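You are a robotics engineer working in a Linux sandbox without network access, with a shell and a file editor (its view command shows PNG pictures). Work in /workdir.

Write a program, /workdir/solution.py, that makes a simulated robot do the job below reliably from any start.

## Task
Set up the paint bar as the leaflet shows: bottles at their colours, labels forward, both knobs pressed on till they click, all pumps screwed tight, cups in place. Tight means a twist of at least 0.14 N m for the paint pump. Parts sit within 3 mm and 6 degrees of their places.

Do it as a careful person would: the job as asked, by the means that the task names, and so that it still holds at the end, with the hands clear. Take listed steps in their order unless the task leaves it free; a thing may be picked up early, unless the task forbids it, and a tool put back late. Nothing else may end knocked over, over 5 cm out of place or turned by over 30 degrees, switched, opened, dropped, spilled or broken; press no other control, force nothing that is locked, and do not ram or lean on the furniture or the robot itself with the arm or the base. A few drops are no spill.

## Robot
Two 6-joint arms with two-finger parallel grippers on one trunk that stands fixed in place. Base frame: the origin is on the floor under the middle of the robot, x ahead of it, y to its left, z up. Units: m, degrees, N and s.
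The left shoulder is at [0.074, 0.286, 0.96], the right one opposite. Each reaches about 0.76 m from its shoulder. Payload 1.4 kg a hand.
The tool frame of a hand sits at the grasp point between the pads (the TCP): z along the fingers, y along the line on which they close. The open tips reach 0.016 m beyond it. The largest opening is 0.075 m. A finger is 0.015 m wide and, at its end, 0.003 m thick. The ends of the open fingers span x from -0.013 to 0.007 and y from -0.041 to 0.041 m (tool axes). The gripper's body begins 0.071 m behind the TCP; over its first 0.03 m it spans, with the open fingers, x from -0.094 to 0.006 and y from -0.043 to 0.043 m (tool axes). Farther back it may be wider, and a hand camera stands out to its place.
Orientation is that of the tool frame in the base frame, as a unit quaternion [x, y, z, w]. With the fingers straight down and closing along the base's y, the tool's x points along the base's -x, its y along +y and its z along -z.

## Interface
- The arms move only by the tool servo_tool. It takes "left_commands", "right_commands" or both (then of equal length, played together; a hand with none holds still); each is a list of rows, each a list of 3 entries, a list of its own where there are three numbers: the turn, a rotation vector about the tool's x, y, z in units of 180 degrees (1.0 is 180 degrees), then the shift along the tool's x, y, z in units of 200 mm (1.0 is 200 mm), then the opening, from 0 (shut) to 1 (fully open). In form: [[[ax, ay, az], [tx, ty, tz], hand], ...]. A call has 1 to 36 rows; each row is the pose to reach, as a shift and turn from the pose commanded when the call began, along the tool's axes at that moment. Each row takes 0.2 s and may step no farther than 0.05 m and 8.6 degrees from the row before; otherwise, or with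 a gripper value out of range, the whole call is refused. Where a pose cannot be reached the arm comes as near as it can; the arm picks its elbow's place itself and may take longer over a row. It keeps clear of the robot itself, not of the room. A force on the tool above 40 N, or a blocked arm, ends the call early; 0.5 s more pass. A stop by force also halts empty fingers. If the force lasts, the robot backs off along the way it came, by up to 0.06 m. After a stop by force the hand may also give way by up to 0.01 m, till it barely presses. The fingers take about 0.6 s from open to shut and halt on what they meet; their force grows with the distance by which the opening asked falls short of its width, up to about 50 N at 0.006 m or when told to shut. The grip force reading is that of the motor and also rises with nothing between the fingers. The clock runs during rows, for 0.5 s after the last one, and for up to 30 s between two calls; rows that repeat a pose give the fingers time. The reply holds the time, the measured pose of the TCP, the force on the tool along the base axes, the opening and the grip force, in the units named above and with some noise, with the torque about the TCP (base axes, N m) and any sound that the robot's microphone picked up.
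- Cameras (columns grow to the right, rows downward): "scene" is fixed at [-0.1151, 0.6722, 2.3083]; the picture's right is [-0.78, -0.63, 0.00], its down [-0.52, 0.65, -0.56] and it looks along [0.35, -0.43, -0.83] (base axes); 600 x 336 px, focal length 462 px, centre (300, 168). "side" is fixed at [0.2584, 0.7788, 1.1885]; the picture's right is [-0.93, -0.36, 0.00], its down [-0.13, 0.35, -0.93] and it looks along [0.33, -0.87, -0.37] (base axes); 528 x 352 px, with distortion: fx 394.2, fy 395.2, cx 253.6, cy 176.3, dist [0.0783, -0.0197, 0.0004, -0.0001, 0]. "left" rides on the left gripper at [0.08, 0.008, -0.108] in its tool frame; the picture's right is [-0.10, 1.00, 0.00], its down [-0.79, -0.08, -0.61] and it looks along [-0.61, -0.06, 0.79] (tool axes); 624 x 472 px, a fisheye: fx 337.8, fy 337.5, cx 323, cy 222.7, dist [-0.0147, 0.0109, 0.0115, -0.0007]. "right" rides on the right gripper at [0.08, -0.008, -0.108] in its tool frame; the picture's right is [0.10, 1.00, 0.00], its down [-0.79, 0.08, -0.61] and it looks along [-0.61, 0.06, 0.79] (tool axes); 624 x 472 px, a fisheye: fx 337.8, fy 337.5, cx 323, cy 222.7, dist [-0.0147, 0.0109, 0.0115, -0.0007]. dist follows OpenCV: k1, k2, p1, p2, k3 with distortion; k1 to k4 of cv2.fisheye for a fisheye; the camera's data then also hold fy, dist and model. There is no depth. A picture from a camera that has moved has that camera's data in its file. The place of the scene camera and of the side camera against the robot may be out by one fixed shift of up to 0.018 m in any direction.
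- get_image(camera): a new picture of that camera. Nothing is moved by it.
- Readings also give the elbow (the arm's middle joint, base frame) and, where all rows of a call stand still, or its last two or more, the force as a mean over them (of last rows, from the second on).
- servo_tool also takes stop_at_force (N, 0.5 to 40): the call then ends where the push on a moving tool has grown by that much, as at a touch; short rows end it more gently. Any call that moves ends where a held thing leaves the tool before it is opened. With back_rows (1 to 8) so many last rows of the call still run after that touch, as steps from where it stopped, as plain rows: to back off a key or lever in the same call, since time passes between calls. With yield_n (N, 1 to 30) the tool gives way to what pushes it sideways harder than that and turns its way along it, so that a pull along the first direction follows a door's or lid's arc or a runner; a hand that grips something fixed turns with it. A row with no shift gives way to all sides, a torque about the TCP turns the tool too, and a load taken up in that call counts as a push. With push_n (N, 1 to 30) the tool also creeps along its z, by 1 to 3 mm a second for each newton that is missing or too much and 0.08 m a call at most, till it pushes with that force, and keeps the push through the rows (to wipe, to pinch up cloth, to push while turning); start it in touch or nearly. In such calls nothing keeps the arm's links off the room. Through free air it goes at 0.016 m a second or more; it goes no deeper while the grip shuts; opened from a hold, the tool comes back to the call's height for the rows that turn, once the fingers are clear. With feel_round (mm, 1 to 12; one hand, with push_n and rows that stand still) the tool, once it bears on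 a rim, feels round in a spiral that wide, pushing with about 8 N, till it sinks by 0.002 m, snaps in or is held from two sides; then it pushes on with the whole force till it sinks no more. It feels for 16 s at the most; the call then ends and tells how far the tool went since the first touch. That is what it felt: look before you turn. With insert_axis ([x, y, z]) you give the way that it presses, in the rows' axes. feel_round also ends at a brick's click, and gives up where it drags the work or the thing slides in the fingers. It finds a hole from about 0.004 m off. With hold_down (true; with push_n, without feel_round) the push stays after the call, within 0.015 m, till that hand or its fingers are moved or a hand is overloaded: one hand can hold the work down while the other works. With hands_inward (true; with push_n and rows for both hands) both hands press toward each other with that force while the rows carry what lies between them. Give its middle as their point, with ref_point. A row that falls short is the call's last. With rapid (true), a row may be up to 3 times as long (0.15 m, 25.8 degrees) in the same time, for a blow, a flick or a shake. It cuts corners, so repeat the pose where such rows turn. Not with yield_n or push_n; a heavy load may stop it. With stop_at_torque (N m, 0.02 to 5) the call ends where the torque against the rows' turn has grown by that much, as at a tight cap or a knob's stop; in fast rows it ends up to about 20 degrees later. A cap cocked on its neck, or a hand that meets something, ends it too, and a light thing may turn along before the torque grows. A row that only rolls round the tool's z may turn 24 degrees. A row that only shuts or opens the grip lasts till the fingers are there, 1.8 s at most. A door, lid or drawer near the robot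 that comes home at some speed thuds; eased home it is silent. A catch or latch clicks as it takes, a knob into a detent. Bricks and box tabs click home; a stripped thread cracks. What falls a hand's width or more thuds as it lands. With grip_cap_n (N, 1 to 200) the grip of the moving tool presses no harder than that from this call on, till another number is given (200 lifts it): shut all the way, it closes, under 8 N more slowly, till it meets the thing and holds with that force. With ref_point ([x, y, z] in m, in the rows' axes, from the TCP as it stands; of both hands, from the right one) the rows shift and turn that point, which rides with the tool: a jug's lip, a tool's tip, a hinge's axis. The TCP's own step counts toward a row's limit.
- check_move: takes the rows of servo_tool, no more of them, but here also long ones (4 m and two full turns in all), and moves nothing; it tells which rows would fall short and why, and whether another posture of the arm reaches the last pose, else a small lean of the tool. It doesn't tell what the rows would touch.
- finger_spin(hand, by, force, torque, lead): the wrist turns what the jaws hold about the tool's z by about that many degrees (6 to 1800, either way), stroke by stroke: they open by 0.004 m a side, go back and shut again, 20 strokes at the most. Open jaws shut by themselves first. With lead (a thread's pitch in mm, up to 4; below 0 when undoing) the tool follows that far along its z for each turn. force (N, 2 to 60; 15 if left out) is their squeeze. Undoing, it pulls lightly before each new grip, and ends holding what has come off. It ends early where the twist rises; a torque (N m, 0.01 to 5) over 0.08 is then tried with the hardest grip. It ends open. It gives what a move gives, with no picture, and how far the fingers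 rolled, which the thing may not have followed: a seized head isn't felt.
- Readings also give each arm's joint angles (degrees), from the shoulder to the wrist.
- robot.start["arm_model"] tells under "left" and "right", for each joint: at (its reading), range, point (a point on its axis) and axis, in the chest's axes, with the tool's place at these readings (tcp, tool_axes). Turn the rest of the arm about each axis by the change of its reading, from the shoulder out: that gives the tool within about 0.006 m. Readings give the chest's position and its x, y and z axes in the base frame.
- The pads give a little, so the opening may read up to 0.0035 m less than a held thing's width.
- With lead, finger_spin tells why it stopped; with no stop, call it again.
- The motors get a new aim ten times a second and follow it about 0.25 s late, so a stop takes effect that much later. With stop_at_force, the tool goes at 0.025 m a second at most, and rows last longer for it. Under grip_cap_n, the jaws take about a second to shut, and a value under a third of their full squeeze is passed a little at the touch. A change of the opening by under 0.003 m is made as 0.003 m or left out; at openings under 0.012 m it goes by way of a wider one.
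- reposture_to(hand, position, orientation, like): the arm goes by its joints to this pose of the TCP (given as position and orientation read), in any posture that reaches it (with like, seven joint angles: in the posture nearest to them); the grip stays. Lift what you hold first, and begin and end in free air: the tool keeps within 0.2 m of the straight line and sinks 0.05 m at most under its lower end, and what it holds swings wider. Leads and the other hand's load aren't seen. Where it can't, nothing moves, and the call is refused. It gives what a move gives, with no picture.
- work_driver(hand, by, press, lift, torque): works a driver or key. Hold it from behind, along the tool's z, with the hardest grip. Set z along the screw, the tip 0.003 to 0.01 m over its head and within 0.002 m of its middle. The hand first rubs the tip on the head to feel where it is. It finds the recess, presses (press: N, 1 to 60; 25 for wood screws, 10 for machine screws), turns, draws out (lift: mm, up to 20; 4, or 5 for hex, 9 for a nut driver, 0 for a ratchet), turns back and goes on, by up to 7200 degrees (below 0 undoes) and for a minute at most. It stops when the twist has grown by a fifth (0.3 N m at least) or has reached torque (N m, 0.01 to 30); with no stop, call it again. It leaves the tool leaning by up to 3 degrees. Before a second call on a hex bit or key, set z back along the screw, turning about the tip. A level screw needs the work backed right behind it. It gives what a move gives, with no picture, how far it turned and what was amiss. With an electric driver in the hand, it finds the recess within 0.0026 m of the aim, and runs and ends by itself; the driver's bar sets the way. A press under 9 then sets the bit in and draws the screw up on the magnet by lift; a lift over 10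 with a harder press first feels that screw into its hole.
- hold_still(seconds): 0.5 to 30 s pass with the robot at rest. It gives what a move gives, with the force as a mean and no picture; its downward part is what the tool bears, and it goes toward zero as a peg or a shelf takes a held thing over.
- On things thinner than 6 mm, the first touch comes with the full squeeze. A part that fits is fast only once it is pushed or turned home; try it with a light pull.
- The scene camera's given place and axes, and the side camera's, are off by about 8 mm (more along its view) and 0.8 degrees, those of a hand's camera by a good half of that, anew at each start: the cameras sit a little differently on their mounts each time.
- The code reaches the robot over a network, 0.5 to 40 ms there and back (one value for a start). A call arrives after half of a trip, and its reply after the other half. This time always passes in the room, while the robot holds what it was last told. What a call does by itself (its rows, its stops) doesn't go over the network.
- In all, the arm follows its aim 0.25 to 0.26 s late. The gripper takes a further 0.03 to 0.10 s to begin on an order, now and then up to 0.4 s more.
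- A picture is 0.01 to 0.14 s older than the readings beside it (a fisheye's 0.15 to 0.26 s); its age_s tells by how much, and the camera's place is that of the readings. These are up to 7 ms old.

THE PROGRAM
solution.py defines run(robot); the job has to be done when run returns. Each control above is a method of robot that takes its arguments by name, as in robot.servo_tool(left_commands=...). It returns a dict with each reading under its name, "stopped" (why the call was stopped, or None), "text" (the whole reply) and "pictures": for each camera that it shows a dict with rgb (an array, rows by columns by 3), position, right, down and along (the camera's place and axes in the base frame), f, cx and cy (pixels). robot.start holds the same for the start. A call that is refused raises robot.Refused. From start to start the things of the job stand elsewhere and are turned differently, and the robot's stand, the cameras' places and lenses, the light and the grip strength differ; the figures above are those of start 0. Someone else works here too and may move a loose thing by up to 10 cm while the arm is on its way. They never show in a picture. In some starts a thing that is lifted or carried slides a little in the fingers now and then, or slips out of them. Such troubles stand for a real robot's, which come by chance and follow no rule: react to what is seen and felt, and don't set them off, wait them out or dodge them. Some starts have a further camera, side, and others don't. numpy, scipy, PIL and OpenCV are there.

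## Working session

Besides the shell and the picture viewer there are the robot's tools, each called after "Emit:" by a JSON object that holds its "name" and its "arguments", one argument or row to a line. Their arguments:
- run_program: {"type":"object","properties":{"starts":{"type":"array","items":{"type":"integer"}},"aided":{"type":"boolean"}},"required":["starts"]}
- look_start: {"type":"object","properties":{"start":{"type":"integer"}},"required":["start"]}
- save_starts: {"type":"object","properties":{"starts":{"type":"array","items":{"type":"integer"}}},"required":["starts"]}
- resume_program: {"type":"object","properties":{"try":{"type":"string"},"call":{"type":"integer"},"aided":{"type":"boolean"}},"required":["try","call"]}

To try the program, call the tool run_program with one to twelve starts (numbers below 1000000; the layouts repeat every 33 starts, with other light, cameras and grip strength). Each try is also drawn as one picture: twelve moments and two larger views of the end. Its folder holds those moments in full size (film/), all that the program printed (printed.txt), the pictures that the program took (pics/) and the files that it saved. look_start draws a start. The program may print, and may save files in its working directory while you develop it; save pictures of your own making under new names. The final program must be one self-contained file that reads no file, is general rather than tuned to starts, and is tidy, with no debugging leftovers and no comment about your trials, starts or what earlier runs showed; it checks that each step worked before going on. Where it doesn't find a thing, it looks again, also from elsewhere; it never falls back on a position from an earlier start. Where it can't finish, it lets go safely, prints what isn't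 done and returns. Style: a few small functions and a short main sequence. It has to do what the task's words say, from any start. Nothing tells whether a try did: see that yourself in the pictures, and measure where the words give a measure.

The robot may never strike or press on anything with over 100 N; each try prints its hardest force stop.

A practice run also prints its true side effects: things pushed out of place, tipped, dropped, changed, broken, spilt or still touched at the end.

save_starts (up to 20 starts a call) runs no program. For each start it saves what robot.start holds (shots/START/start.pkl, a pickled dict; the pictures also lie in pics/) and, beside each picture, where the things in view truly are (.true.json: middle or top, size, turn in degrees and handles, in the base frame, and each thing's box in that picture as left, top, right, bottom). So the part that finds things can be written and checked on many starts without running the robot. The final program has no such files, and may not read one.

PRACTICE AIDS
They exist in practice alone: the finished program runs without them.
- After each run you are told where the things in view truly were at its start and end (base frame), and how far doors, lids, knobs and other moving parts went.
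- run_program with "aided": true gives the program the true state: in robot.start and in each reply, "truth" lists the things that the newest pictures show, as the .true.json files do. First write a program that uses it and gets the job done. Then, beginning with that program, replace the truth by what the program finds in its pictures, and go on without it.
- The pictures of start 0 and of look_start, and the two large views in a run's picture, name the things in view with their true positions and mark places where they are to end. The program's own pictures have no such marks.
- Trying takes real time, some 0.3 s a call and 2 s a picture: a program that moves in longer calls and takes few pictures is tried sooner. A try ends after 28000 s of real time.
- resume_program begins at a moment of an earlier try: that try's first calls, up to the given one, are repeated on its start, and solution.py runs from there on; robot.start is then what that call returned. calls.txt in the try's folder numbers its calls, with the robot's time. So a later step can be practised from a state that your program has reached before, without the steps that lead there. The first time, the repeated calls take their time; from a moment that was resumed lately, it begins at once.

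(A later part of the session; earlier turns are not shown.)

```bash
cd /workdir; cat src/50_finding.py src/55_arm.py
```

```text
# ---------------------------------------------------------------- finding things

def probes(shape):
    """Points that should show the shape's paints, points round it that should not, and their weights."""
    rng, inside, outside = np.random.default_rng(0), {}, []
    for prism in (*shape.solids, *shape.marks):
        if prism.paint in (None, "steel"):
            continue
        low = max(prism.z0, prism.z1 - 0.004) if prism.crisp else prism.z0
        points = np.c_[prism.middle + 0.75 * prism.half * rng.uniform(-1, 1, (40, 2)), rng.uniform(low, prism.z1, 40)]
        for mark in shape.marks if prism.crisp else ():
            if mark.round:
                points = points[norm(points[:, :2] - mark.middle, axis=1) > mark.corner + 0.002]
        inside.setdefault(prism.paint, []).extend(points[:int(4 + 16 / len(shape.solids) ** 2 + 80 * (2 * prism.half.max() + prism.z1 - low))])
        ring = np.concatenate([prism.ring(z, 0.007) for z in (low, (low + prism.z1) / 2, prism.z1)])
        ring = rng.permutation(ring[shape.distance(ring) > 0.006]) if len(ring) else ring
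        outside += [(point, PAINT[prism.paint]) for point in ring[:int(5 + 24 / len(shape.solids) ** 2 + 120 * prism.half.max())]]
    rows = [(point, PAINT[paint], 1 / len(points) / len(inside)) for paint, points in inside.items() for point in points]
    rows += [(point, paint, -0.7 / len(outside)) for point, paint in outside]
    return [np.array(column) for column in zip(*rows)]


def agreement(views, points, paints):
    votes, shown = np.sum([view.votes(points.astype(np.float32), paints) for view in views], 0)
    return votes / (shown + 0.3)


def distinct(poses, scores, count, shift, turn):
    """The indices of the best poses that differ from each other by this shift or turn."""
    kept, left = [], np.argsort(-scores)
    while len(left) and len(kept) < count:
        kept.append(left[0])
        same_turn = (np.einsum("nij,ij->n", poses[left, :3, :3], poses[left[0], :3, :3]) - 1) / 2 > np.cos(turn)
        left = left[~same_turn | (norm(poses[left, :3, 3] - poses[left[0], :3, 3], axis=1) > shift)]
    return kept


def hunches(views, kind, rests, spots, count):
    """Poses near the spots (x, y) at which the pictures' colours suit this kind of thing."""
    points, paints, weights = probes(kind.shape)
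    keys, rng = apply(rests, np.array(kind.key[0]) / 1e3), np.random.default_rng(0)
    hits = agreement(views, np.c_[spots, np.full(len(spots), keys[0, 2])], PAINT[kind.key[1]])
    seeds = spots[[k for k in np.argsort(-hits)[:kind.seeds] if hits[k] > 0.15]]
    poses = (at(*seeds.T)[:, None] @ shifted(rests, keys * (-1, -1, 0))).reshape(-1, 4, 4)
    jitter = np.r_[rad([kind.lean ** 2 / 6, kind.lean ** 2 / 6, 3 + kind.lean]), 0.003, 0.003, min(kind.lean, 3) / 2e3]
    for share, keep in ((4, 2500), (1, 6 * count), (1, 4 * count), (1, 3 * count), (1, 2 * count), (1, count)):
        if not len(poses):
            break
        scores = agreement(views, apply(poses, points[::share]), paints[::share]) @ weights[::share]
        poses = poses[np.argsort(-scores)[:keep] if share > 1 else distinct(poses, scores, keep, 0.014, rad(40))]
        if share == 1 and keep > count:
            steps = rng.normal(size=(24, 6)) * jitter * keep / count / 4 * (np.arange(24) > 0)[:, None]
            poses = nudged(np.tile(poses, (24, 1, 1)), np.repeat(steps, len(poses), 0))
    return poses


def label_sign(view, T, others):
    """Above zero where the bottle's front shows print, below where it is plain."""
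    points = apply(T, np.stack(grid(np.linspace(-0.012, 0.012, 7), [-0.024], np.linspace(0.04, 0.072, 14)), 1))
    facing, seen = -T[:3, 1] @ unit(view.camera[:3, 3] - points[0]), view.sees(points, others).reshape(7, 14).all(1)
    if facing < 0.2 or seen.sum() < 3:
        return 0.0
    light = np.log(view.colours(view.pixels(points)).mean(-1) + 10).reshape(7, 14)[seen]
    return seen.mean() * facing * np.clip(np.median(abs(light[:, 2:] - light[:, :-2]).mean(1)) / 0.06 - 1, -1, 1)


def hole_sign(view, T, others):
    """Above zero where the knob's lower end is dark in its middle, below where it is plain."""
    points = apply(T, np.concatenate([apply(turns(8), (radius, 0, -0.0145)) for radius in (0.0015, 0.0065)]))
    facing = -T[:3, 2] @ unit(view.camera[:3, 3] - points[0])
    if facing < 0.3 or not view.sees(points, others).all():
        return 0.0
    middle, rim = np.log(view.colours(view.pixels(points))[:, 1:].mean(-1) + 3).reshape(2, 8)
    return facing ** 2 * np.clip((np.median(rim) - middle.mean()) / 0.12 - 1, -1, 1)


def spout_sign(view, T, others):
    """Above zero where the pump's spout shows black, below where something else shows there."""
    points, eye = apply(T, np.linspace((0.015, 0, 0.031), (0.025, 0, 0.031), 5)), view.camera[:3, 3]
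    seen = view.sees(points, others) & ~PUMP.hides(apply(inv(T), eye), apply(inv(T), 2 * points - eye))
    return (seen * (view.votes(points, PAINT["black"])[0] - 0.3)).mean()


# The ways round that the outline does not tell apart, and the sign that does.
SIGNS = {"knob": (pose(rot(0, [0, np.pi])), hole_sign), "pump": (turns(36), spout_sign), **dict.fromkeys(COLOURS, (turns(4), label_sign))}
FACES = {"knob": (0, 0, -1), **dict.fromkeys(COLOURS, (0, -1, 0))}


# ---------------------------------------------------------------- driving an arm

WIDEST = 0.075


class Trouble(Exception):
    """A step went wrong; it may be tried again."""


def read_tool(reply, side):
    return pose(Rotation.from_quat(reply[side + "_orientation"]).as_matrix(), reply[side + "_position"])


def read_camera(picture):
    return pose(np.transpose([picture["right"], picture["down"], picture["along"]]), picture["position"])


# The joints are springs (N m per radian) with friction: each trails its order by a slack that builds up over a short way.
# The shoulder's slack grows with the weight on it.
STIFFNESS = np.array([80, 80, 75, 10.5, 10, 10])
SLACK, SLACK_GAIN = rad([0.24, 0.2, 0.45, 0.42, 0.32, 0.34]), rad([0, 0.045, 0, 0, 0, 0])
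SLACK_WAY = rad([0.25, 0.08, 0.07, 0.11, 0.19, 0.15])


def trail(slack, move, most):
    full = most * np.sign(move)
    return full + (slack - full) * np.exp(-abs(move) / SLACK_WAY)


class Arm:
    """Poses are true poses in the room; q are joint angles as the arm reads them.
    The order last given is q plus the slack, the flex under the load's weight and the press, and a trim."""

    def __init__(self, robot, belief, side):
        self.robot, self.side, self.load, self.opening, self.tables, self.heard = robot, side, None, WIDEST, [], []
        reading = read_tool(robot.start, side)
        self.mount = inv(reading) @ read_camera(robot.start["pictures"][side])
        self.joints = Joints(belief, side, inverse(side, reading))
        self.camera = Frame(belief, self.joints, self.mount, spread(0.3, 4))
        self.order, self.slack, self.trim = self.joints.q, np.zeros(6), np.zeros(6)
        self.read(robot.start)

    @property
    def pose(self):
        return self.joints.pose

    def read(self, reply):
        self.reply, self.width = reply, reply[self.side + "_width"]
        self.force = np.array(reply.get(self.side + "_mean force", reply[self.side + "_contact_force"]))
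        self.joints.stand_at(inverse(self.side, read_tool(reply, self.side)))
        self.heard.append(str(reply.get("heard")))

    def balls(self, q=None, width=None):
        q, width = self.joints.q if q is None else q, self.width if width is None else width
        centres, radii = arm_balls(self.side, q + self.joints.bias, width)
        return apply(self.joints.foot, centres), radii

    def flex(self, qs, push=None, spot=None):
        """How far the orders must lead the joints to bear the load, and to push with a force at a spot of the tool."""
        axes, points, tools = chain(self.side, qs)
        middle = apply(self.load.local, self.load.shape.centre) if self.load else np.zeros(3)
        forces = [(middle, UP * self.load.kind.weight if self.load else 0 * UP), (middle if spot is None else spot, 0 * UP if push is None else push)]
        return sum(np.cross(axes, apply(tools, where)[..., None, :] - points) @ force for where, force in forces) / STIFFNESS

    def most_slack(self, q):
        return SLACK + SLACK_GAIN * abs(weight_torques(self.side, q))

    def twist(self, point):
        """The torque on the hand about an upright axis through a point."""
        return self.reply[self.side + "_ft_torque"][2] + np.cross(self.pose[:3, 3] - point, self.force)[2]

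    def play(self, orders, **options):
        """Runs one row for each order."""
        steps = inv(forward(self.side, self.order)) @ forward(self.side, orders)
        rows = [[(rotvec(step) / np.pi).tolist(), (step[:3, 3] / 0.2).tolist(), self.opening / WIDEST] for step in steps]
        try:
            self.read(self.robot.servo_tool(**{self.side + "_commands": rows}, **options))
        except self.robot.Refused as refusal:
            raise Trouble(f"a move was refused ({refusal})") from None
        self.order = orders[-1]
        if self.reply["stopped"]:
            self.take_stop(self.reply["stopped"])

    def take_stop(self, reason):
        """A stop sets the order to the place reached. It is harmless if the arm only lagged at the end of a long reach."""
        q, aim = self.joints.q, self.order - self.slack - self.trim - self.flex(self.order)
        self.slack, self.trim = -np.clip(self.flex(q), -self.most_slack(q), self.most_slack(q)), np.zeros(6)
        self.order = q + self.flex(q) + self.slack
        if "blocked" not in reason or norm(gap(*forward(self.side, [q, aim]))[3:]) > 0.05 or norm(self.force) > 12:
            raise Trouble(f"the {self.side} arm was {reason}")

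    def pause(self, rows=1, **options):
        self.play([self.order] * rows, **options)

    def follow(self, path, pace=0.04, push=None, spot=None):
        """Goes along a dense path, at most the pace (m) a row, starting and stopping gently.
        With a push (N) it is in touch with something; else it goes through free air."""
        if joint_room(path).min() < min(-rad(1.5), joint_room(self.joints.q) - 0.01):
            raise Trouble(f"the {self.side} arm cannot reach")
        while len(path):
            slacks, most = [self.slack], self.most_slack(path[-1])
            for move in np.diff(np.r_[[self.joints.q], path], axis=0):
                slacks.append(trail(slacks[-1], move, most))
            orders = np.r_[[self.order], path + slacks[1:] + self.flex(path, push, spot) + self.trim]
            steps = gap(*forward(self.side, [orders[:-1], orders[1:]]))
            way = np.r_[0, np.cumsum(np.maximum(norm(steps[:, :3], axis=1) / min(rad(8), 4 * pace), norm(steps[:, 3:], axis=1) / pace) + 1e-9)]
            end = max(np.searchsorted(way, 22, "right") - 1, 1)
            time = np.linspace(0, 1, min(int(1.3 * way[end]) + 2, 35))[1:]
            marks = way[end] * (time - 0.3 * np.sin(2 * np.pi * time) / (2 * np.pi))
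            self.slack = slacks[end]
            self.play(np.transpose([np.interp(np.r_[marks, way[end]], way, joint) for joint in orders.T]))
            if push is None and not self.reply["stopped"]:
                self.learn(path[end - 1] - self.joints.q, most)
            path = path[end:]

    def learn(self, short, most):
        """Puts down what a move through free air fell short by to slack, then to trim, and the rest to a misjudged order."""
        slack = np.clip(self.slack + 0.77 * short, -most, most)
        trim, bound = self.trim + short + self.slack - slack, most + 0.4 * abs(self.flex(self.joints.q))
        self.slack, self.trim = slack, np.clip(trim, -bound, bound)
        self.order = self.order + self.trim - trim

    def line(self, T):
        """The path on which the tool goes straight to a pose."""
        step = gap(self.pose, T)
        return self.joints.solve(between(self.pose, T, np.linspace(0, 1, int(100 * norm(step[3:]) + 30 * norm(step[:3])) + 2)[1:]))

    def glide(self, T, pace=0.02, push=None, spot=None):
        self.follow(self.line(T), pace, push, spot)

    def settle(self, aim, within=0.001, tries=4, point=(0, 0, 0)):
        """Nudges the tool till this point of it stands where the pose puts it; the height matters less."""
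        for _ in range(tries):
            if norm((apply(aim, point) - apply(self.pose, point)) * (1, 1, 0.4)) + 0.02 * norm(gap(self.pose, aim)[:3]) < within:
                break
            self.glide(aim)

    def grip(self, opening, force=200):
        self.opening = np.clip(opening, 0, WIDEST)
        self.pause(grip_cap_n=force)

    def snap(self, picture=None):
        """A view of the hand's camera."""
        if picture is None:
            self.pause()
            picture = self.robot.get_image(camera=self.side)["pictures"][self.side]
            self.joints.stand_at(inverse(self.side, read_camera(picture) @ inv(self.mount)))
        view = View(picture, self.width, self.camera.local)
        if len(self.tables) < 9:
            self.tables.append(table_colour(view.rgb))
        view.arm, view.q, view.lag, view.camera = self, self.joints.q, self.joints.lag, self.camera.pose
        view.table = np.median(self.tables, 0)
        return view
```

```bash
cd /workdir; cat src/60_world.py src/65_grips.py src/68_seats.py
```

```text
# ---------------------------------------------------------------- the world as the robot knows it

class Thing(Frame):
    def __init__(self, belief, name, T, cov):
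        super().__init__(belief, None, T, cov)
        self.name, self.kind, self.shape = name, KINDS[name], KINDS[name].shape
        self.signs, self.missed, self.lost = np.zeros(len(SIGNS[name][0]) if name in SIGNS else 1), False, False
        self.fast = False

    @property
    def middle(self):
        return apply(self.pose, self.shape.centre)

    def play(self, slip):
        """The doubt that comes of a slip by so many millimetres: any way in a hand, else on its floor."""
        turn = slip * min(0.04 / norm(self.shape.half), 1.0)
        if isinstance(self.parent, Joints) or self.name in ("knob", "pump"):
            return spread(turn, slip)
        return spread(turn * np.array([0.1, 0.1, 1]), slip * np.array([1, 1, 0.1]))

    def proved_by(self, found):
        return found.count and found.support > self.kind.proof + 0.5 / np.sqrt(found.count)

    def read_signs(self, view, others):
        """Gathers signs of which way round it lies."""
        if self.name in SIGNS:
            ways, sign = SIGNS[self.name]
            self.signs = self.signs + np.array([sign(view, T, others) for T in self.pose @ ways])

    @property
    def doubtful_faces(self):
        """The ways in which the faces look that may still turn out to bear its label or its hole."""
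        if self.name not in FACES or (likely := self.signs > self.signs.max() - 0.5).sum() < 2:
            return np.zeros((0, 3))
        return (self.pose @ SIGNS[self.name][0])[likely, :3, :3] @ FACES[self.name]

    def orient(self):
        """Takes the likeliest way round."""
        if best := np.argmax(self.signs):
            self.local, self.signs = self.local @ SIGNS[self.name][0][best], np.roll(self.signs, -best)


class World:
    def __init__(self, robot):
        self.belief, self.known, self.edge, self.rng = Belief(), [], 0.2, np.random.default_rng(0)
        self.base, self.surveys, self.setbacks, self.arms = None, 0, 0, [Arm(robot, self.belief, side) for side in SIDES]
        for arm in self.arms:
            self.gauge_fingers(arm.snap(robot.start["pictures"][arm.side]))

    @property
    def things(self):
        """The things whose places are known."""
        return [each for each in self.known if not each.lost and not (each.parent and each.parent is self.base and self.base.lost)]

    def named(self, *names):
        return [thing for thing in self.things if thing.name in names]

    def other(self, arm):
        return self.arms[arm is self.arms[0]]

    def solids(self, *without):
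        """Shapes and poses of the things and arms."""
        return [(each.shape, each.pose) for each in self.things if each not in without] + [
            (Balls(*arm.balls()), np.eye(4)) for arm in self.arms if arm not in without]

    def obstacles(self, *without):
        """While a tall thing may stand anywhere, the table counts as being as high as that."""
        top = TABLE if len(self.named("base", *COLOURS)) == 5 else 0.9
        return self.solids(*without) + [(TRUNK, np.eye(4)), (TABLE_TOP, at(self.edge, 0, top))]

    def floor(self, points):
        """The height of the tray or table under the points."""
        trays = [(abs(apply(inv(tray.pose), points)[..., :2]) < TRAY.half[:2]).all(-1) for tray in self.named("left tray", "right tray")]
        return np.where(np.any(trays, 0), TRAY_TOP, TABLE)

    def snap(self, arm):
        view = arm.snap()
        view.screens = self.solids(arm, *self.things)
        return view

    def gauge_fingers(self, view):
        """Learns from a view where the fingers are against the camera."""
        arm = view.arm
        view.camera, free, view.free = arm.camera.pose, view.free, np.ones_like(view.free)
        slope = arm.joints.slope(arm.pose[:3, 3]) - arm.camera.slope(arm.pose[:3, 3])
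        doubt = self.belief.doubt(slope) + spread(0.05, 0.2)
        self.belief.absorb(slope, doubt, fit(view, Fingers(arm.width), arm.pose, doubt))
        view.free = free

    def match(self, view, thing, slips=(0,)):
        """Fits a thing to a view, and corrects all that is believed if it is there.
        With slips, it is tried whether it fits better for having moved by about so many millimetres."""
        eye = view.arm.camera
        view.camera = eye.pose
        slope = thing.slope(thing.pose[:3, 3]) - eye.slope(thing.pose[:3, 3])
        depth = np.r_[0, 0, 0, thing.middle - eye.pose[:3, 3]] * 0.00025 / np.median(thing.shape.half)
        doubt = self.belief.doubt(slope) + spread(0.04, 0.15) + np.outer(depth, depth)
        others = view.screens + self.solids(thing, *self.arms)
        fits = [fit(view, thing.shape, thing.pose, doubt + thing.play(slip), others) for slip in slips]
        best = np.argmax([each.support - (0.04 + 0.4 / np.sqrt(each.count + 1)) * rank for rank, each in enumerate(fits)])
        if thing.proved_by(fits[best]):
            self.belief.loosen(thing, thing.play(slips[best]))
            self.belief.absorb(slope, doubt + thing.play(slips[best]), fits[best])
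            view.camera = eye.pose
            thing.read_signs(view, others)
        return fits[best]

    def ground(self, thing):
        """Takes it that a thing which seems to sink into the floor, or to float just over it, rests on it."""
        for _ in range(2):
            points = apply(thing.pose, thing.shape.skin)
            heights = points[:, 2] - self.floor(points)
            if heights.min() < 0.002:
                slope, weights = thing.slope(points[heights.argmin()]), np.eye(6)[5] / 0.0005 ** 2
                self.belief.absorb(slope, self.belief.doubt(slope), Fit(None, np.diag(weights), -weights * heights.min(), 1, 1))

    def look(self, arm, *things):
        """Takes a picture and fits these things to it, then the other parts near by. Gives those that it proves."""
        view, near = self.snap(arm), arm.camera.pose[:3, 3]
        others = [each for each in self.named(*PARTS) if each not in things and norm(each.middle - near) < (0.3 if each.parent else 0.4)]
        proved = []
        for thing in (*things, *others):
            found = self.match(view, thing, (0, 3, 10) if thing in things else (0,))
            if thing.proved_by(found):
                proved.append(thing)
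            if found.count > 25:
                thing.missed = found.support < 0.6 * thing.kind.proof
        return proved

    def recall(self, views, things=()):
        """Goes through earlier views again, with what has been learnt since. Gives the fits."""
        fits = []
        for view in views:
            joints = view.arm.joints
            now = joints.q, joints.lag
            joints.stand_at(view.q, view.lag)
            fits += [self.match(view, thing, (0, 3)) for thing in things]
            view.camera, eye = view.arm.camera.pose, view.arm.camera.pose[:3, 3]
            view.doubt = self.belief.doubt(view.arm.camera.slope(eye) - sum(base.slope(eye) for base in self.named("base")))
            joints.stand_at(*now)
        return fits

    def best_views(self, views, shape, T, others, count):
        """The views that show most of a shape, nearness counted in."""
        points = apply(T, shape.skin[::1 + len(shape.skin) // 24])
        worths = [view.sees(points, view.screens + others).mean() / norm(view.camera[:3, 3] - points.mean(0)) ** 2 for view in views]
        return [views[k] for k in np.argsort(worths)[:-count - 1:-1] if worths[k] > 1]

    def weigh(self, views, name, T):
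        """Refines a hunch in the views that show it best. Gives the evidence for it, its pose and doubt."""
        kind, others, evidence = KINDS[name], self.solids(*self.arms), 0.0
        shift, turn = 6 + 60 * norm(kind.shape.half), 3 + 0.2 / norm(kind.shape.half)
        if name in COLOURS:
            T = shifted(T, UP * (self.floor(T[:3, 3]) - T[2, 3]))
        trial = Thing(Belief(), name, T, spread((kind.lean, kind.lean, turn), (shift, shift, min(4, 2 * kind.lean + 0.2))))
        for rank, view in enumerate(self.best_views(views, kind.shape, T, others, 4)):
            lever = np.eye(6)
            lever[3:, :3] = np.cross(np.eye(3), T[:3, 3] - view.camera[:3, 3]).T
            doubt = trial.belief.cov + lever @ view.doubt @ lever.T + spread(0.1, 0.5)
            found = fit(view, kind.shape, trial.pose, doubt, view.screens + others)
            if trial.proved_by(found):
                trial.belief.absorb(np.eye(6), doubt, found)
            evidence += (found.support - kind.proof) * np.sqrt(found.count)
            if rank and evidence < 0:
                break
        return evidence, trial.pose, trial.belief.cov

    def search(self, views, name, area):
        """Adds the things of a kind that the views show within the area (x0, x1, y0, y1) and that are not known yet."""
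        kind, known = KINDS[name], -1
        while known < (known := len(self.named(name))) < kind.number:
            spots = np.stack(grid(np.arange(*area[:2], 0.005), np.arange(*area[2:], 0.005)), 1)
            for twin in self.named(name):
                spots = spots[norm(spots - twin.pose[:2, 3], axis=1) > 0.022]
            guesses = [T for rests in kind.rests for T in hunches(views, kind, rests, spots, 3 + 2 * (kind.number - known))]
            verdicts = [self.weigh(views, name, T) for T in guesses if self.vacant(kind.shape, T, 0.008)]
            verdicts = sorted((each for each in verdicts if self.vacant(kind.shape, each[1], 0.004)), key=lambda each: -each[0])
            for evidence, T, cov in verdicts:
                if len(self.named(name)) < kind.number and evidence > max(1.5, 0.7 * verdicts[0][0]) and self.vacant(kind.shape, T, 0.004):
                    self.adopt(views, name, T, 4 * cov)

    def adopt(self, views, name, T, cov):
        """Believes in a new thing, or in a lost one at its new place."""
        if not any(each.lost for each in self.known if each.name == name):
            self.known.append(Thing(self.belief, name, T, cov))
            self.known[-1].lost = True
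        thing = next(each for each in self.known if each.name == name and each.lost)
        thing.put(None, T, cov)
        thing.signs, thing.missed, thing.lost = 0 * thing.signs, False, False
        self.base = self.base or thing
        self.recall(self.best_views(views, thing.shape, T, self.solids(thing, *self.arms), 7), [thing])
        thing.orient()
        if name in PARTS:
            self.ground(thing)
        thing.lost = not self.vacant(thing.shape, thing.pose, 0.006, thing)

    def verify(self, views, thing):
        """Gives a thing up for lost if views that should show it do not."""
        fits = self.recall(self.best_views(views, thing.shape, thing.pose, self.solids(thing, *self.arms), 4), [thing])
        thing.missed = False
        thing.lost = sum(each.count for each in fits) > 40 and sum((each.support - 0.8 * thing.kind.proof) * each.count for each in fits) < 0

    def vacant(self, shape, T, depth, itself=None):
        """Whether a shape would stand free of the known things, but for this depth."""
        cores = apply(T, np.array([np.r_[s.middle, (s.z0 + s.z1) / 2] for s in shape.solids]))
        points = np.r_[apply(T, shape.skin), cores]
        return all(thing.shape.distance(apply(inv(thing.pose), points)).min() > -depth
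                   for thing in self.things if "tray" not in thing.name and thing.name != "rack" and itself not in (thing, thing.parent or thing))

    def find_all(self, views):
        """Checks what is known against a survey's views, and seeks what is missing.
        The base comes first, for it tells where the cameras truly were."""
        for view in views:
            view.table = np.median(view.arm.tables, 0)
        self.recall(views)
        central = sorted(views, key=lambda view: norm(view.pixels(np.array([0.5, 0.0, TABLE])) - (320, 100)))
        for thing in self.named("base"):
            self.verify(views, thing)
        for view in central:
            self.search([view], "base", (0.25, 0.8, -0.4, 0.5))
        if not self.named("base"):
            raise Trouble("the base is not to be seen")
        self.recall(central, [self.base])
        self.recall(views)
        for thing in self.named(*PARTS):
            if not thing.parent:
                self.verify(views, thing)
        if not self.surveys:
            xs = np.arange(0.1, 0.5, 0.004)
            shares = agreement(views, np.stack(grid(xs, np.linspace(-0.5, 0.5, 60), [TABLE]), 1), PAINT["table"]).reshape(len(xs), -1).mean(1)
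            self.edge = xs[np.argmax(shares > shares.max() / 2)]
        for name, kind in KINDS.items():
            if len(self.named(name)) < kind.number:
                self.recall(views)
                sides = (-0.7, 0.7) if self.surveys and name in PARTS else kind.sides
                self.search(views, name, (self.edge, 0.85, *self.base.pose[1, 3] + np.array(sides)))
        self.surveys += 1


# ---------------------------------------------------------------- ways to hold the things

GRIP = np.dtype([("pose", float, (4, 4)), ("width", float), ("opening", float), ("cost", float), ("final", bool)])
ROUND = np.arange(0, 360, 10)


def grips(point, depth, width, opening, azimuths, tilts, rolls=(0, 180), best=0, cost=0.0, final=True):
    """Grips in a thing's own axes (mm, degrees), with the finger tips this deep past the point.
    The point is turned by each azimuth. Those that are not final only serve to lay the thing elsewhere."""
    azimuth, tilt, roll = grid(azimuths, tilts, rolls)
    found = np.zeros(len(tilt), GRIP)
    points = rot(2, rad(azimuth)) @ np.array(point) / 1e3
    found["pose"] = tool_pose(points, rad(azimuth), rad(tilt), rad(roll)) @ at(z=depth / 1e3 - 0.016)
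    found["width"], found["opening"], found["final"] = width / 1e3, opening / 1e3, final
    found["cost"] = cost + abs(tilt - best) / 60
    return found


def usable(shape, *families):
    """The grips in which the hand, but for its finger tips, is clear of the thing."""
    found = np.concatenate(families)
    balls = hand_balls(found["width"] + 0.004)
    free = clearance([(shape, np.eye(4))], apply(found["pose"], balls[..., :3]), balls[..., 3])
    return found[((free > np.clip(-0.1 * balls[..., 2] - 0.002, 0.0005, 0.01)) | (balls[..., 2] > 0.004)).all(1)]


GRIPS = {
    "base": usable(BASE, *[grips((way * BACK_ROW, 0, 24), 9, 16.6, 42, [90 * way], (0, 15, 30, 45)) for way in (1, -1)],
                   *[grips((x, way * 61.4, 24), 9, 11.3, 36, [90 - 90 * way], (0, 15, 30, 45), cost=0.5) for way in (1, -1) for x in (33, -33)]),
    **{colour: usable(BOTTLES[colour], *[grips((0, 0, 121), 10, 22, 50, ROUND, [tilt], best=20) for tilt in (0, 15, 30, 45, 60, 75, 88)])
       for colour in COLOURS},
    "plate": usable(PLATE, grips((0, 0, 4), 5, 42, 62, (0, 180), (0, 10, 20, 30, 45))),
    "knob": usable(KNOB, *[grips((0, 0, 3), depth, 18.4, 36, ROUND, np.arange(0, 140, 15), best=45, cost=cost) for depth, cost in ((6.5, 0), (3.5, 0.5))],
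                   grips((0, 0, 0), 5, 29, 44, ROUND, [90], (90, 270), best=90, cost=1, final=False)),
    "pump": usable(PUMP, *[grips((0, 0, z), depth, 33, 50, ROUND, np.arange(0, 130, 10), best=30, cost=cost) for z, depth, cost in ((0, 9, 0), (2, 4, 0.4))],
                   *[grips((0, 0, z), 4.5, width, width + 18, ROUND, np.arange(30, 151, 15), best=90, cost=cost, final=False)
                     for z, width, cost in ((-22, 12, 0.5), (-55, 6, 1), (-78, 6, 1.2), (-100, 6, 1.5), (30, 21, 1))],
                   grips((-12, 0, 0), 4, 18, 28, ROUND, [90], (90, 270), best=90, cost=1, final=False)),
    "rail": usable(RAIL, grips((0, 0, 10), 4, 46, 66, (0, 180), (0, 15, 30, 45), final=False),
                   grips((2, 0, 16), 6, 32, 44, (90, 270), (0, 20, 40, 45, 50), best=45),
                   *[grips((x, y, 16), 6, 6, 20, (0, 180), (0, 15, 30), cost=0.5) for x in (33, -33) for y in (20, -20)]),
    "cup": usable(CUP, grips((0, 0, 29), 7, 38, 53, ROUND, (0, 15, 30, 45), best=15)),
}
# From above, with the wrist over the thing: the shut fingers just over a knob, and the grips that turn a pump.
WORKING_GRIPS = {
    "knob": usable(KNOB, grips((0, 0, 14.5), -5, 0, 0, ROUND, (5, 10, 15, 25), [0], best=10)),
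    "pump": usable(PUMP, grips((0, 0, 3), 5, 33, 47, ROUND, (5, 15, 25, 35), [0], best=15)),
}


# Where each thing belongs on the base: its poses there, how far it sinks into its seat, how far of that the seat is
# tight, and the point that enters there first (from the thing's origin, in the base's axes). A square thing is
# hooked in by a corner, and drawn aside with a force (N).
Seat = namedtuple("Seat", "name poses depth rim foot draw", defaults=[0.0])
STATION_XS, POST_XS, BACK_Y, FRONT_Y = (np.array(mm) / 1e3 for mm in (STATIONS, POSTS, BACK_ROW, FRONT_ROW))
SEATS = (
    *[Seat(colour, at([x], BACK_Y, 0.008), 0.016, 0.016, (0.024, -0.024, 0), 1.0) for colour, x in zip(COLOURS, STATION_XS)],
    Seat("plate", at(0, BACK_Y, 0.1175) @ turns(2), 0.0335, 0.0335, (0, 0, 0)),
    *[Seat("knob", at(x, BACK_Y, 0.1415) @ turns(36), 0.024, 0.024, (0, 0, -0.0145)) for x in POST_XS],
    *[Seat("pump", at(x, BACK_Y, 0.1447) @ turns(36), 0.107, 0.0085, (0, 0, -0.009)) for x in STATION_XS],
    Seat("rail", at(0, FRONT_Y, 0.018) @ turns(2), 0.006, 0.006, (0.13, -0.023, 0), 2.5),
    *[Seat("cup", at(x, FRONT_Y, 0.023) @ turns(12), 0.011, 0.011, (0, 0, 0)) for x in STATION_XS[::-1]],
)
PARTS = {seat.name for seat in SEATS}
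```

```bash
cd /workdir; cat src/70_planning.py src/75_looking.py
```

```text
# ---------------------------------------------------------------- planning

Plan = namedtuple("Plan", "cost arm grip place")
NO_PLAN = Plan(np.inf, None, None, None)
BACK_OFF = at(z=-0.04)


def strain(qs):
    """A cost for coming near the joints' ends, and for leaning far out."""
    room = joint_room(qs)
    return np.where(room > rad(3), 0.12 / np.maximum(room, 0.01) + 2 * np.maximum(qs[..., 1] - rad(48), 0), np.inf)


def tightness(arm, solids, qs, widths):
    """A cost for coming near the solids; the finger tips may come nearest."""
    centres, radii = arm.balls(qs, widths)
    allowance = np.minimum(0.002 + 0.11 * norm(centres[..., :1, :] - centres, axis=-1), 0.018)
    allowance[..., len(FINGER_BALLS):2 * len(FINGER_BALLS)] = allowance[..., :len(FINGER_BALLS)]
    share = (clearance(solids, centres, radii) / allowance).min(-1)
    return np.where(share > 0.4, 1 / np.clip(share, 0.4, 2), np.inf)


def rate(world, arm, thing, places, grips, lift, enough=150):
    """What it costs to take or put the thing at each place with each grip, till enough ways are found: (places, grips)."""
    rated, tools = np.full((len(places), len(grips)), np.inf), places[:, None] @ grips["pose"]
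    outermost = hand_balls(grips["opening"])[:, OUTERMOST]
    lowest = ((outermost[..., :3] * tools[..., None, 2, :3]).sum(-1) - outermost[..., 3]).min(-1) + tools[..., 2, 3]
    some = np.argwhere((lowest > TABLE) & (joint_room(arm.joints.solve(tools)) > 0))
    tools, grips = tools[tuple(some.T)], grips[some[:, 1]]
    qs = arm.joints.solve(np.stack([tools, tools @ BACK_OFF, shifted(tools, UP * lift), shifted(tools, UP * lift / 2)], 1))
    costs = strain(qs).max(-1) + np.where(abs(qs - qs[:, :1]).max((-1, -2)) < 1, 0, np.inf)
    widths, solids = np.stack([grips[key] for key in ("opening", "opening", "width", "width")], 1), world.obstacles(thing, *world.arms)
    order = best_of(costs + grips["cost"], 2400)
    for part in np.split(order, np.arange(300, len(order), 300)):
        if len(part) and np.isfinite(rated).sum() < enough:
            rated[tuple(some[part].T)] = costs[part] + tightness(arm, solids, qs[part], widths[part]).max(-1)
    return rated


def pick_lift(thing):
    """How far a thing is raised straight up: a pump that hangs must clear its hole."""
    if thing.name == "pump" and lean(thing.pose) < 1:
        return 0.125
    return 0.01 if thing.name in ("pump", "knob") else 0.03


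def taking_costs(world, arm, thing, grips):
    """After a setback chance has a say, so that the same grip is not tried over and over."""
    chance = 0.7 * min(world.setbacks, 2) * world.rng.random(len(grips))
    return rate(world, arm, thing, thing.pose[None], grips, pick_lift(thing))[0] + grips["cost"] + chance


def free_places(world, thing, keep_out=(), count=120, tries=9000):
    """Random poses in which the thing could rest on the table or a tray, well clear of the others."""
    rng, shape, middle = world.rng, thing.shape, world.base.pose[1, 3]
    rests = lying(0) @ at(yaw=rad([-61, 61])) if thing.name == "pump" else np.array([group[0] for group in thing.kind.rests])
    yaws = np.where(rng.random(tries) < 0.4, rng.choice((0, np.pi), tries), rng.uniform(-np.pi, np.pi, tries))
    places = at(world.edge + rng.uniform(0.04, 0.32, tries), middle + rng.uniform(-0.5, 0.5, tries), 0, yaws) @ rng.choice(rests, tries)
    skins = apply(places, shape.skin[::1 + len(shape.skin) // 40])
    floors = world.floor(np.concatenate([skins + (x, y, 0) for x, y in ((0.012, 0.012), (-0.012, -0.012))], 1))
    level = (np.ptp(floors, axis=1) == 0) & (skins[..., 0].min(1) > world.edge + 0.02) & (abs(skins[..., 1] - middle).max(1) < 0.52)
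    places = shifted(places[level], np.outer(floors[level, 0] - apply(places[level], shape.skin)[..., 2].min(1), UP))
    solids = world.solids(thing, *world.arms, *world.named("left tray", "right tray"))
    return places[clearance([*solids, *keep_out], apply(places, shape.skin[::1 + len(shape.skin) // 60])).min(1) > 0.018][:count]


def best_of(costs, count):
    return np.argsort(costs)[:min(count, np.isfinite(costs).sum())]


def plans(world, thing, places, lift, final):
    """The best way to bring the thing to each of the places in one go."""
    found = [Plan(np.inf, None, None, place) for place in places]
    for arm in world.arms:
        grips = GRIPS[thing.name][GRIPS[thing.name]["final"] >= final]
        taking = taking_costs(world, arm, thing, grips)
        if len(some := best_of(taking, 120 if final else 30)):
            costs = rate(world, arm, thing, places, grips[some], lift) + taking[some]
            found = [Plan(row.min(), arm, grips[some[row.argmin()]], old.place) if row.min() < old.cost else old
                     for row, old in zip(costs, found)]
    return found


def plan_move(world, thing, seats, lift):
    """The best way to bring the thing to one of its seats or, failing that, to a place from which it can get there."""
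    direct = min(plans(world, thing, seats, lift, True), key=lambda plan: plan.cost)
    if direct.cost < 7:
        return direct, True
    steps = sorted((plan for plan in plans(world, thing, free_places(world, thing), 0.03, False) if plan.arm), key=lambda plan: plan.cost)[:60]
    if not steps:
        return direct, True
    onward = np.full(len(steps), 20.0)
    for arm in world.arms:
        grips = GRIPS[thing.name][GRIPS[thing.name]["final"]]
        putting = rate(world, arm, thing, seats[::1 + len(seats) // 12], grips, lift).min(0) + grips["cost"]
        if len(some := best_of(putting, 100)):
            costs = rate(world, arm, thing, np.array([plan.place for plan in steps]), grips[some], 0.03) + putting[some]
            onward = np.minimum(onward, costs.min(1))
    totals = onward + [0.5 * plan.cost for plan in steps]
    return (direct, True) if direct.cost < totals.min() + 1 else (steps[totals.argmin()], False)


def plan_stroke(world, thing, grips, way, lift):
    """The grip with which the thing can be moved farthest along a way from where it is, and that part of the way."""
    best = NO_PLAN
    for arm in world.arms:
        some = grips[best_of(rate(world, arm, thing, thing.pose[None], grips, lift)[0], 60)]
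        costs = rate(world, arm, thing, way, some, 0.01, np.inf)
        costs[1:][abs(np.diff(arm.joints.solve(way[:, None] @ some["pose"]), axis=0)).max(-1) > 0.4] = np.inf
        for grip, column in zip(some, costs.T):
            count = np.cumprod(column < 4).sum()
            if count > 1 and (cost := len(way) - count + grip["cost"] + column[:count].mean()) < best.cost:
                best = Plan(cost, arm, grip, way[:count])
    return best


def upright(arm, qs):
    """The nearest joint readings at which the arm's load does not lean."""
    tools = arm.joints.place(qs)
    axis = (tools @ arm.load.local)[..., :3, 2]
    turn = unit(np.cross(axis, UP)) * np.arccos(np.clip(axis[..., 2:], -1, 1))
    return arm.joints.solve(nudged(tools, np.concatenate([turn, 0 * turn], -1)))


class Router:
    """Finds a way for an arm and its load between two postures, by straight legs between a few stops."""

    def __init__(self, world, arm, goal):
        self.arm, self.rng, self.solids = arm, world.rng, world.obstacles(arm, arm.load)
        self.level = arm.load and arm.load.name in (*COLOURS, "plate", "rail", "cup")
        self.ends = np.array([arm.joints.q, goal])
        self.end_centres, radii = self.balls(self.ends)
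        self.end_room = clearance(self.solids, self.end_centres, radii)

    def balls(self, qs):
        centres, radii = self.arm.balls(qs)
        if not self.arm.load:
            return centres, radii
        skin = self.arm.load.shape.skin[::1 + len(self.arm.load.shape.skin) // 90]
        return np.concatenate([centres, apply(self.arm.joints.place(qs) @ self.arm.load.local, skin)], 1), np.r_[radii, 0 * skin[:, 0]]

    def free(self, qs):
        """Whether the postures keep a margin, which may shrink towards what the two ends have."""
        centres, radii = self.balls(qs)
        near_ends = np.minimum(0.7 * self.end_room, self.end_room - 0.002) + 7 * self.margin * norm(centres[:, None] - self.end_centres, axis=-1)
        fits = (clearance(self.solids, centres, radii) > np.minimum(near_ends.min(1), self.margin)).all(1)
        return fits & (joint_room(qs) > min(rad(1), joint_room(self.ends).min() - 0.01))

    def leg(self, a, b):
        path = np.linspace(a, b, int(abs(b - a) @ (30, 30, 22, 14, 10, 8)) + 3)
        if self.level:
            level, shares = upright(self.arm, path), np.linspace(0, 1, len(path))[:, None]
            path = level + (1 - shares) * (a - level[0]) + shares * (b - level[-1])
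        if abs(np.diff(path, axis=0)).max() < 0.25 and self.free(path[::4]).all() and self.free(path).all():
            return path[1:]

    def stops(self, count):
        """The two ends, postures raised and drawn back from them, and random ones in between."""
        tools = self.arm.joints.place(self.ends)
        inward = unit((shoulder(self.arm.side) - tools[:, :3, 3]) * (1, 1, 0))
        near = [shifted(tools, UP * up + inward * back) for up in (0.04, 0.08, 0.13) for back in (0, up / 2)] + [tools @ at(z=-back) for back in (0.04, 0.09)]
        shares = np.clip(self.rng.uniform(-0.5, 1.5, (count, 1)), 0, 1)
        drawn = self.ends[0] + shares * (self.ends[1] - self.ends[0]) + self.rng.normal(size=(count, 6)) * self.rng.uniform(0.03, 0.5, (count, 1))
        drawn[:, 1] -= self.rng.uniform(0, 0.5, count) ** 2
        qs = np.r_[self.arm.joints.solve(np.concatenate(near)), drawn]
        qs = upright(self.arm, qs) if self.level else qs
        return np.r_[self.ends, qs[self.free(qs)]]

    def route(self):
        for count, self.margin in ((30, 0.022), (120, 0.018), (120, 0.011), (300, 0.006)):
            stops, legs = self.stops(count), {}
            lengths = cdist(*[stops * (3, 3, 2, 1.5, 1, 1)] * 2) ** 1.1 + 0.6
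            for _ in range(3 * count):
                before, way = dijkstra(lengths, indices=1, return_predecessors=True)[1], [0]
                while before[way[-1]] >= 0:
                    way.append(before[way[-1]])
                pairs = list(zip(way, way[1:]))
                for pair in pairs:
                    if pair not in legs:
                        legs[pair] = self.leg(*stops[list(pair)])
                    if legs[pair] is None:
                        lengths[pair] = lengths[pair[::-1]] = np.inf
                        break
                else:
                    if pairs:
                        return [legs[pair] for pair in pairs]
                    break


def leaves_room(world, arm, qs, other_qs):
    """Whether the postures keep clear of the room and of the other arm in its postures, truly and as the robot reads them."""
    other = world.other(arm)
    truly = [(Balls(*other.balls(q)), np.eye(4)) for q in other_qs] + world.obstacles(*world.arms)
    read = [(Balls(*arm_balls(other.side, q, other.width)), np.eye(4)) for q in other_qs]
    return np.minimum(clearance(truly, *arm.balls(qs)), clearance(read, *arm_balls(arm.side, qs, arm.width))).min(1) > 0.026


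def viewpoints(world, arm, points, solids, liking, other_qs):
    """Joint readings from which the arm's camera sees the points well, the best first.
    liking(sights, distances) gives a cost for the directions and lengths of the lines of sight."""
    azimuth, tilt, roll, distance = grid(rad(np.arange(0, 360, 20)), rad([0, 20, 40, 60]), rad(np.arange(-90, 91, 45)), (0.17, 0.22, 0.28, 0.36))
    tools = tool_pose(np.zeros(3), azimuth, tilt, roll)
    sights = tools[:, :3, :3] @ unit(np.array([-0.25, 0, 1]))
    eyes = points.mean(0) - distance[:, None] * sights
    qs = arm.joints.solve(shifted(tools, eyes - apply(tools, arm.camera.local[:3, 3])))
    costs = 0.3 * strain(qs) + liking(sights, distance) + 0.05 * norm(qs - arm.joints.q, axis=1)
    some = best_of(costs, 400)
    some = some[leaves_room(world, arm, qs[some], [world.other(arm).joints.q, *other_qs])][:40]
    hidden = np.array([1 - unhidden(eyes[k], points, solids).mean() for k in some])
    return qs[some[np.argsort(costs[some] + 4 * hidden)]]


# ---------------------------------------------------------------- getting about and looking

# Postures from which the hands' cameras survey the table: azimuth, reach, height, tilt, roll. The last is for rest.
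SURVEY = ((10, 0.27, 1.03, 8, -10), (-20, 0.27, 1.03, 8, 10), (-50, 0.27, 1.03, 8, -35), (-50, 0.4, 1.04, 25, -10),
          (-20, 0.4, 1.04, 25, -35), (10, 0.4, 1.04, 25, 25), (40, 0.4, 1.04, 25, 55), (40, 0.27, 1.03, 8, 20))


def posture(arm, azimuth, reach, height, tilt, roll):
    azimuth, roll = SIDES[arm.side] * rad([azimuth, roll])
    p = shoulder(arm.side) * (1, 1, 0) + (reach * np.cos(azimuth), reach * np.sin(azimuth), height)
    return inverse(arm.side, tool_pose(p, azimuth, rad(tilt), roll))


def travel(world, arm, goal):
    if abs(goal - arm.joints.q).max() < 0.02:
        return
    legs = Router(world, arm, goal).route()
    if legs is None:
        raise Trouble(f"the {arm.side} arm finds no free way")
    for leg in legs:
        arm.follow(leg)


def park(world, *arms):
    for arm in arms:
        travel(world, arm, posture(arm, *SURVEY[-1]))


def survey(world):
    """Looks the table over, each time from somewhat other places, and finds the things that are not known."""
    park(world, *world.arms)
    views = []
    for arm in world.arms:
        arm.grip(WIDEST)
        for stop in SURVEY:
            varied = posture(arm, *stop + world.rng.uniform((-12, -0.02, -0.04, 0, -25), (12, 0.04, 0, 12, 25)))
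            usual = not world.base or joint_room(varied) < 0.05 or clearance(world.obstacles(arm), *arm.balls(varied)).min() < 0.02
            travel(world, arm, posture(arm, *stop) if usual else varied)
            views.append(world.snap(arm))
        park(world, arm)
    world.find_all(views)


def go_to_see(world, arm, points, solids, liking, other_qs=()):
    for q in viewpoints(world, arm, points, solids, liking, other_qs)[:3]:
        try:
            return travel(world, arm, q)
        except Trouble:
            continue


def examine(world, thing):
    """Looks at a loose thing from close by, from further sides while it is not clear which way round it lies."""
    arm = world.arms[int(thing.middle[1] < 0)]
    park(world, world.other(arm))
    earlier = np.zeros((1, 3))
    for _ in range(4):
        faces = thing.doubtful_faces

        def liking(sights, distances):
            return 6 * distances + np.maximum(sights @ earlier.T - 0.6, 0).max(1) * 5 + (3 * (sights @ faces.T).min(1) if len(faces) else 0)

        go_to_see(world, arm, apply(thing.pose, thing.shape.skin), world.solids(thing, *world.arms), liking)
        proved = thing in world.look(arm, thing)
        thing.orient()
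        earlier = np.r_[earlier, [unit(thing.middle - arm.camera.pose[:3, 3])]]
        if proved and not len(thing.doubtful_faces):
            return


def watch(world, arm, points, tools):
    """Brings the other arm's camera to where it sees these points across the first one's line of sight,
    and leaves that one room for these poses."""
    own = unit((points.mean(0) - arm.camera.pose[:3, 3]) * (1, 1, 0.3))
    watcher = world.other(arm)
    watcher.grip(WIDEST)
    go_to_see(world, watcher, points, world.solids(watcher, arm.load, world.base),
              lambda sights, distances: 5 * distances + 0.5 * abs(sights @ own) + 3 * abs(sights[:, 2] + 0.7), arm.joints.solve(tools))
    return watcher
```

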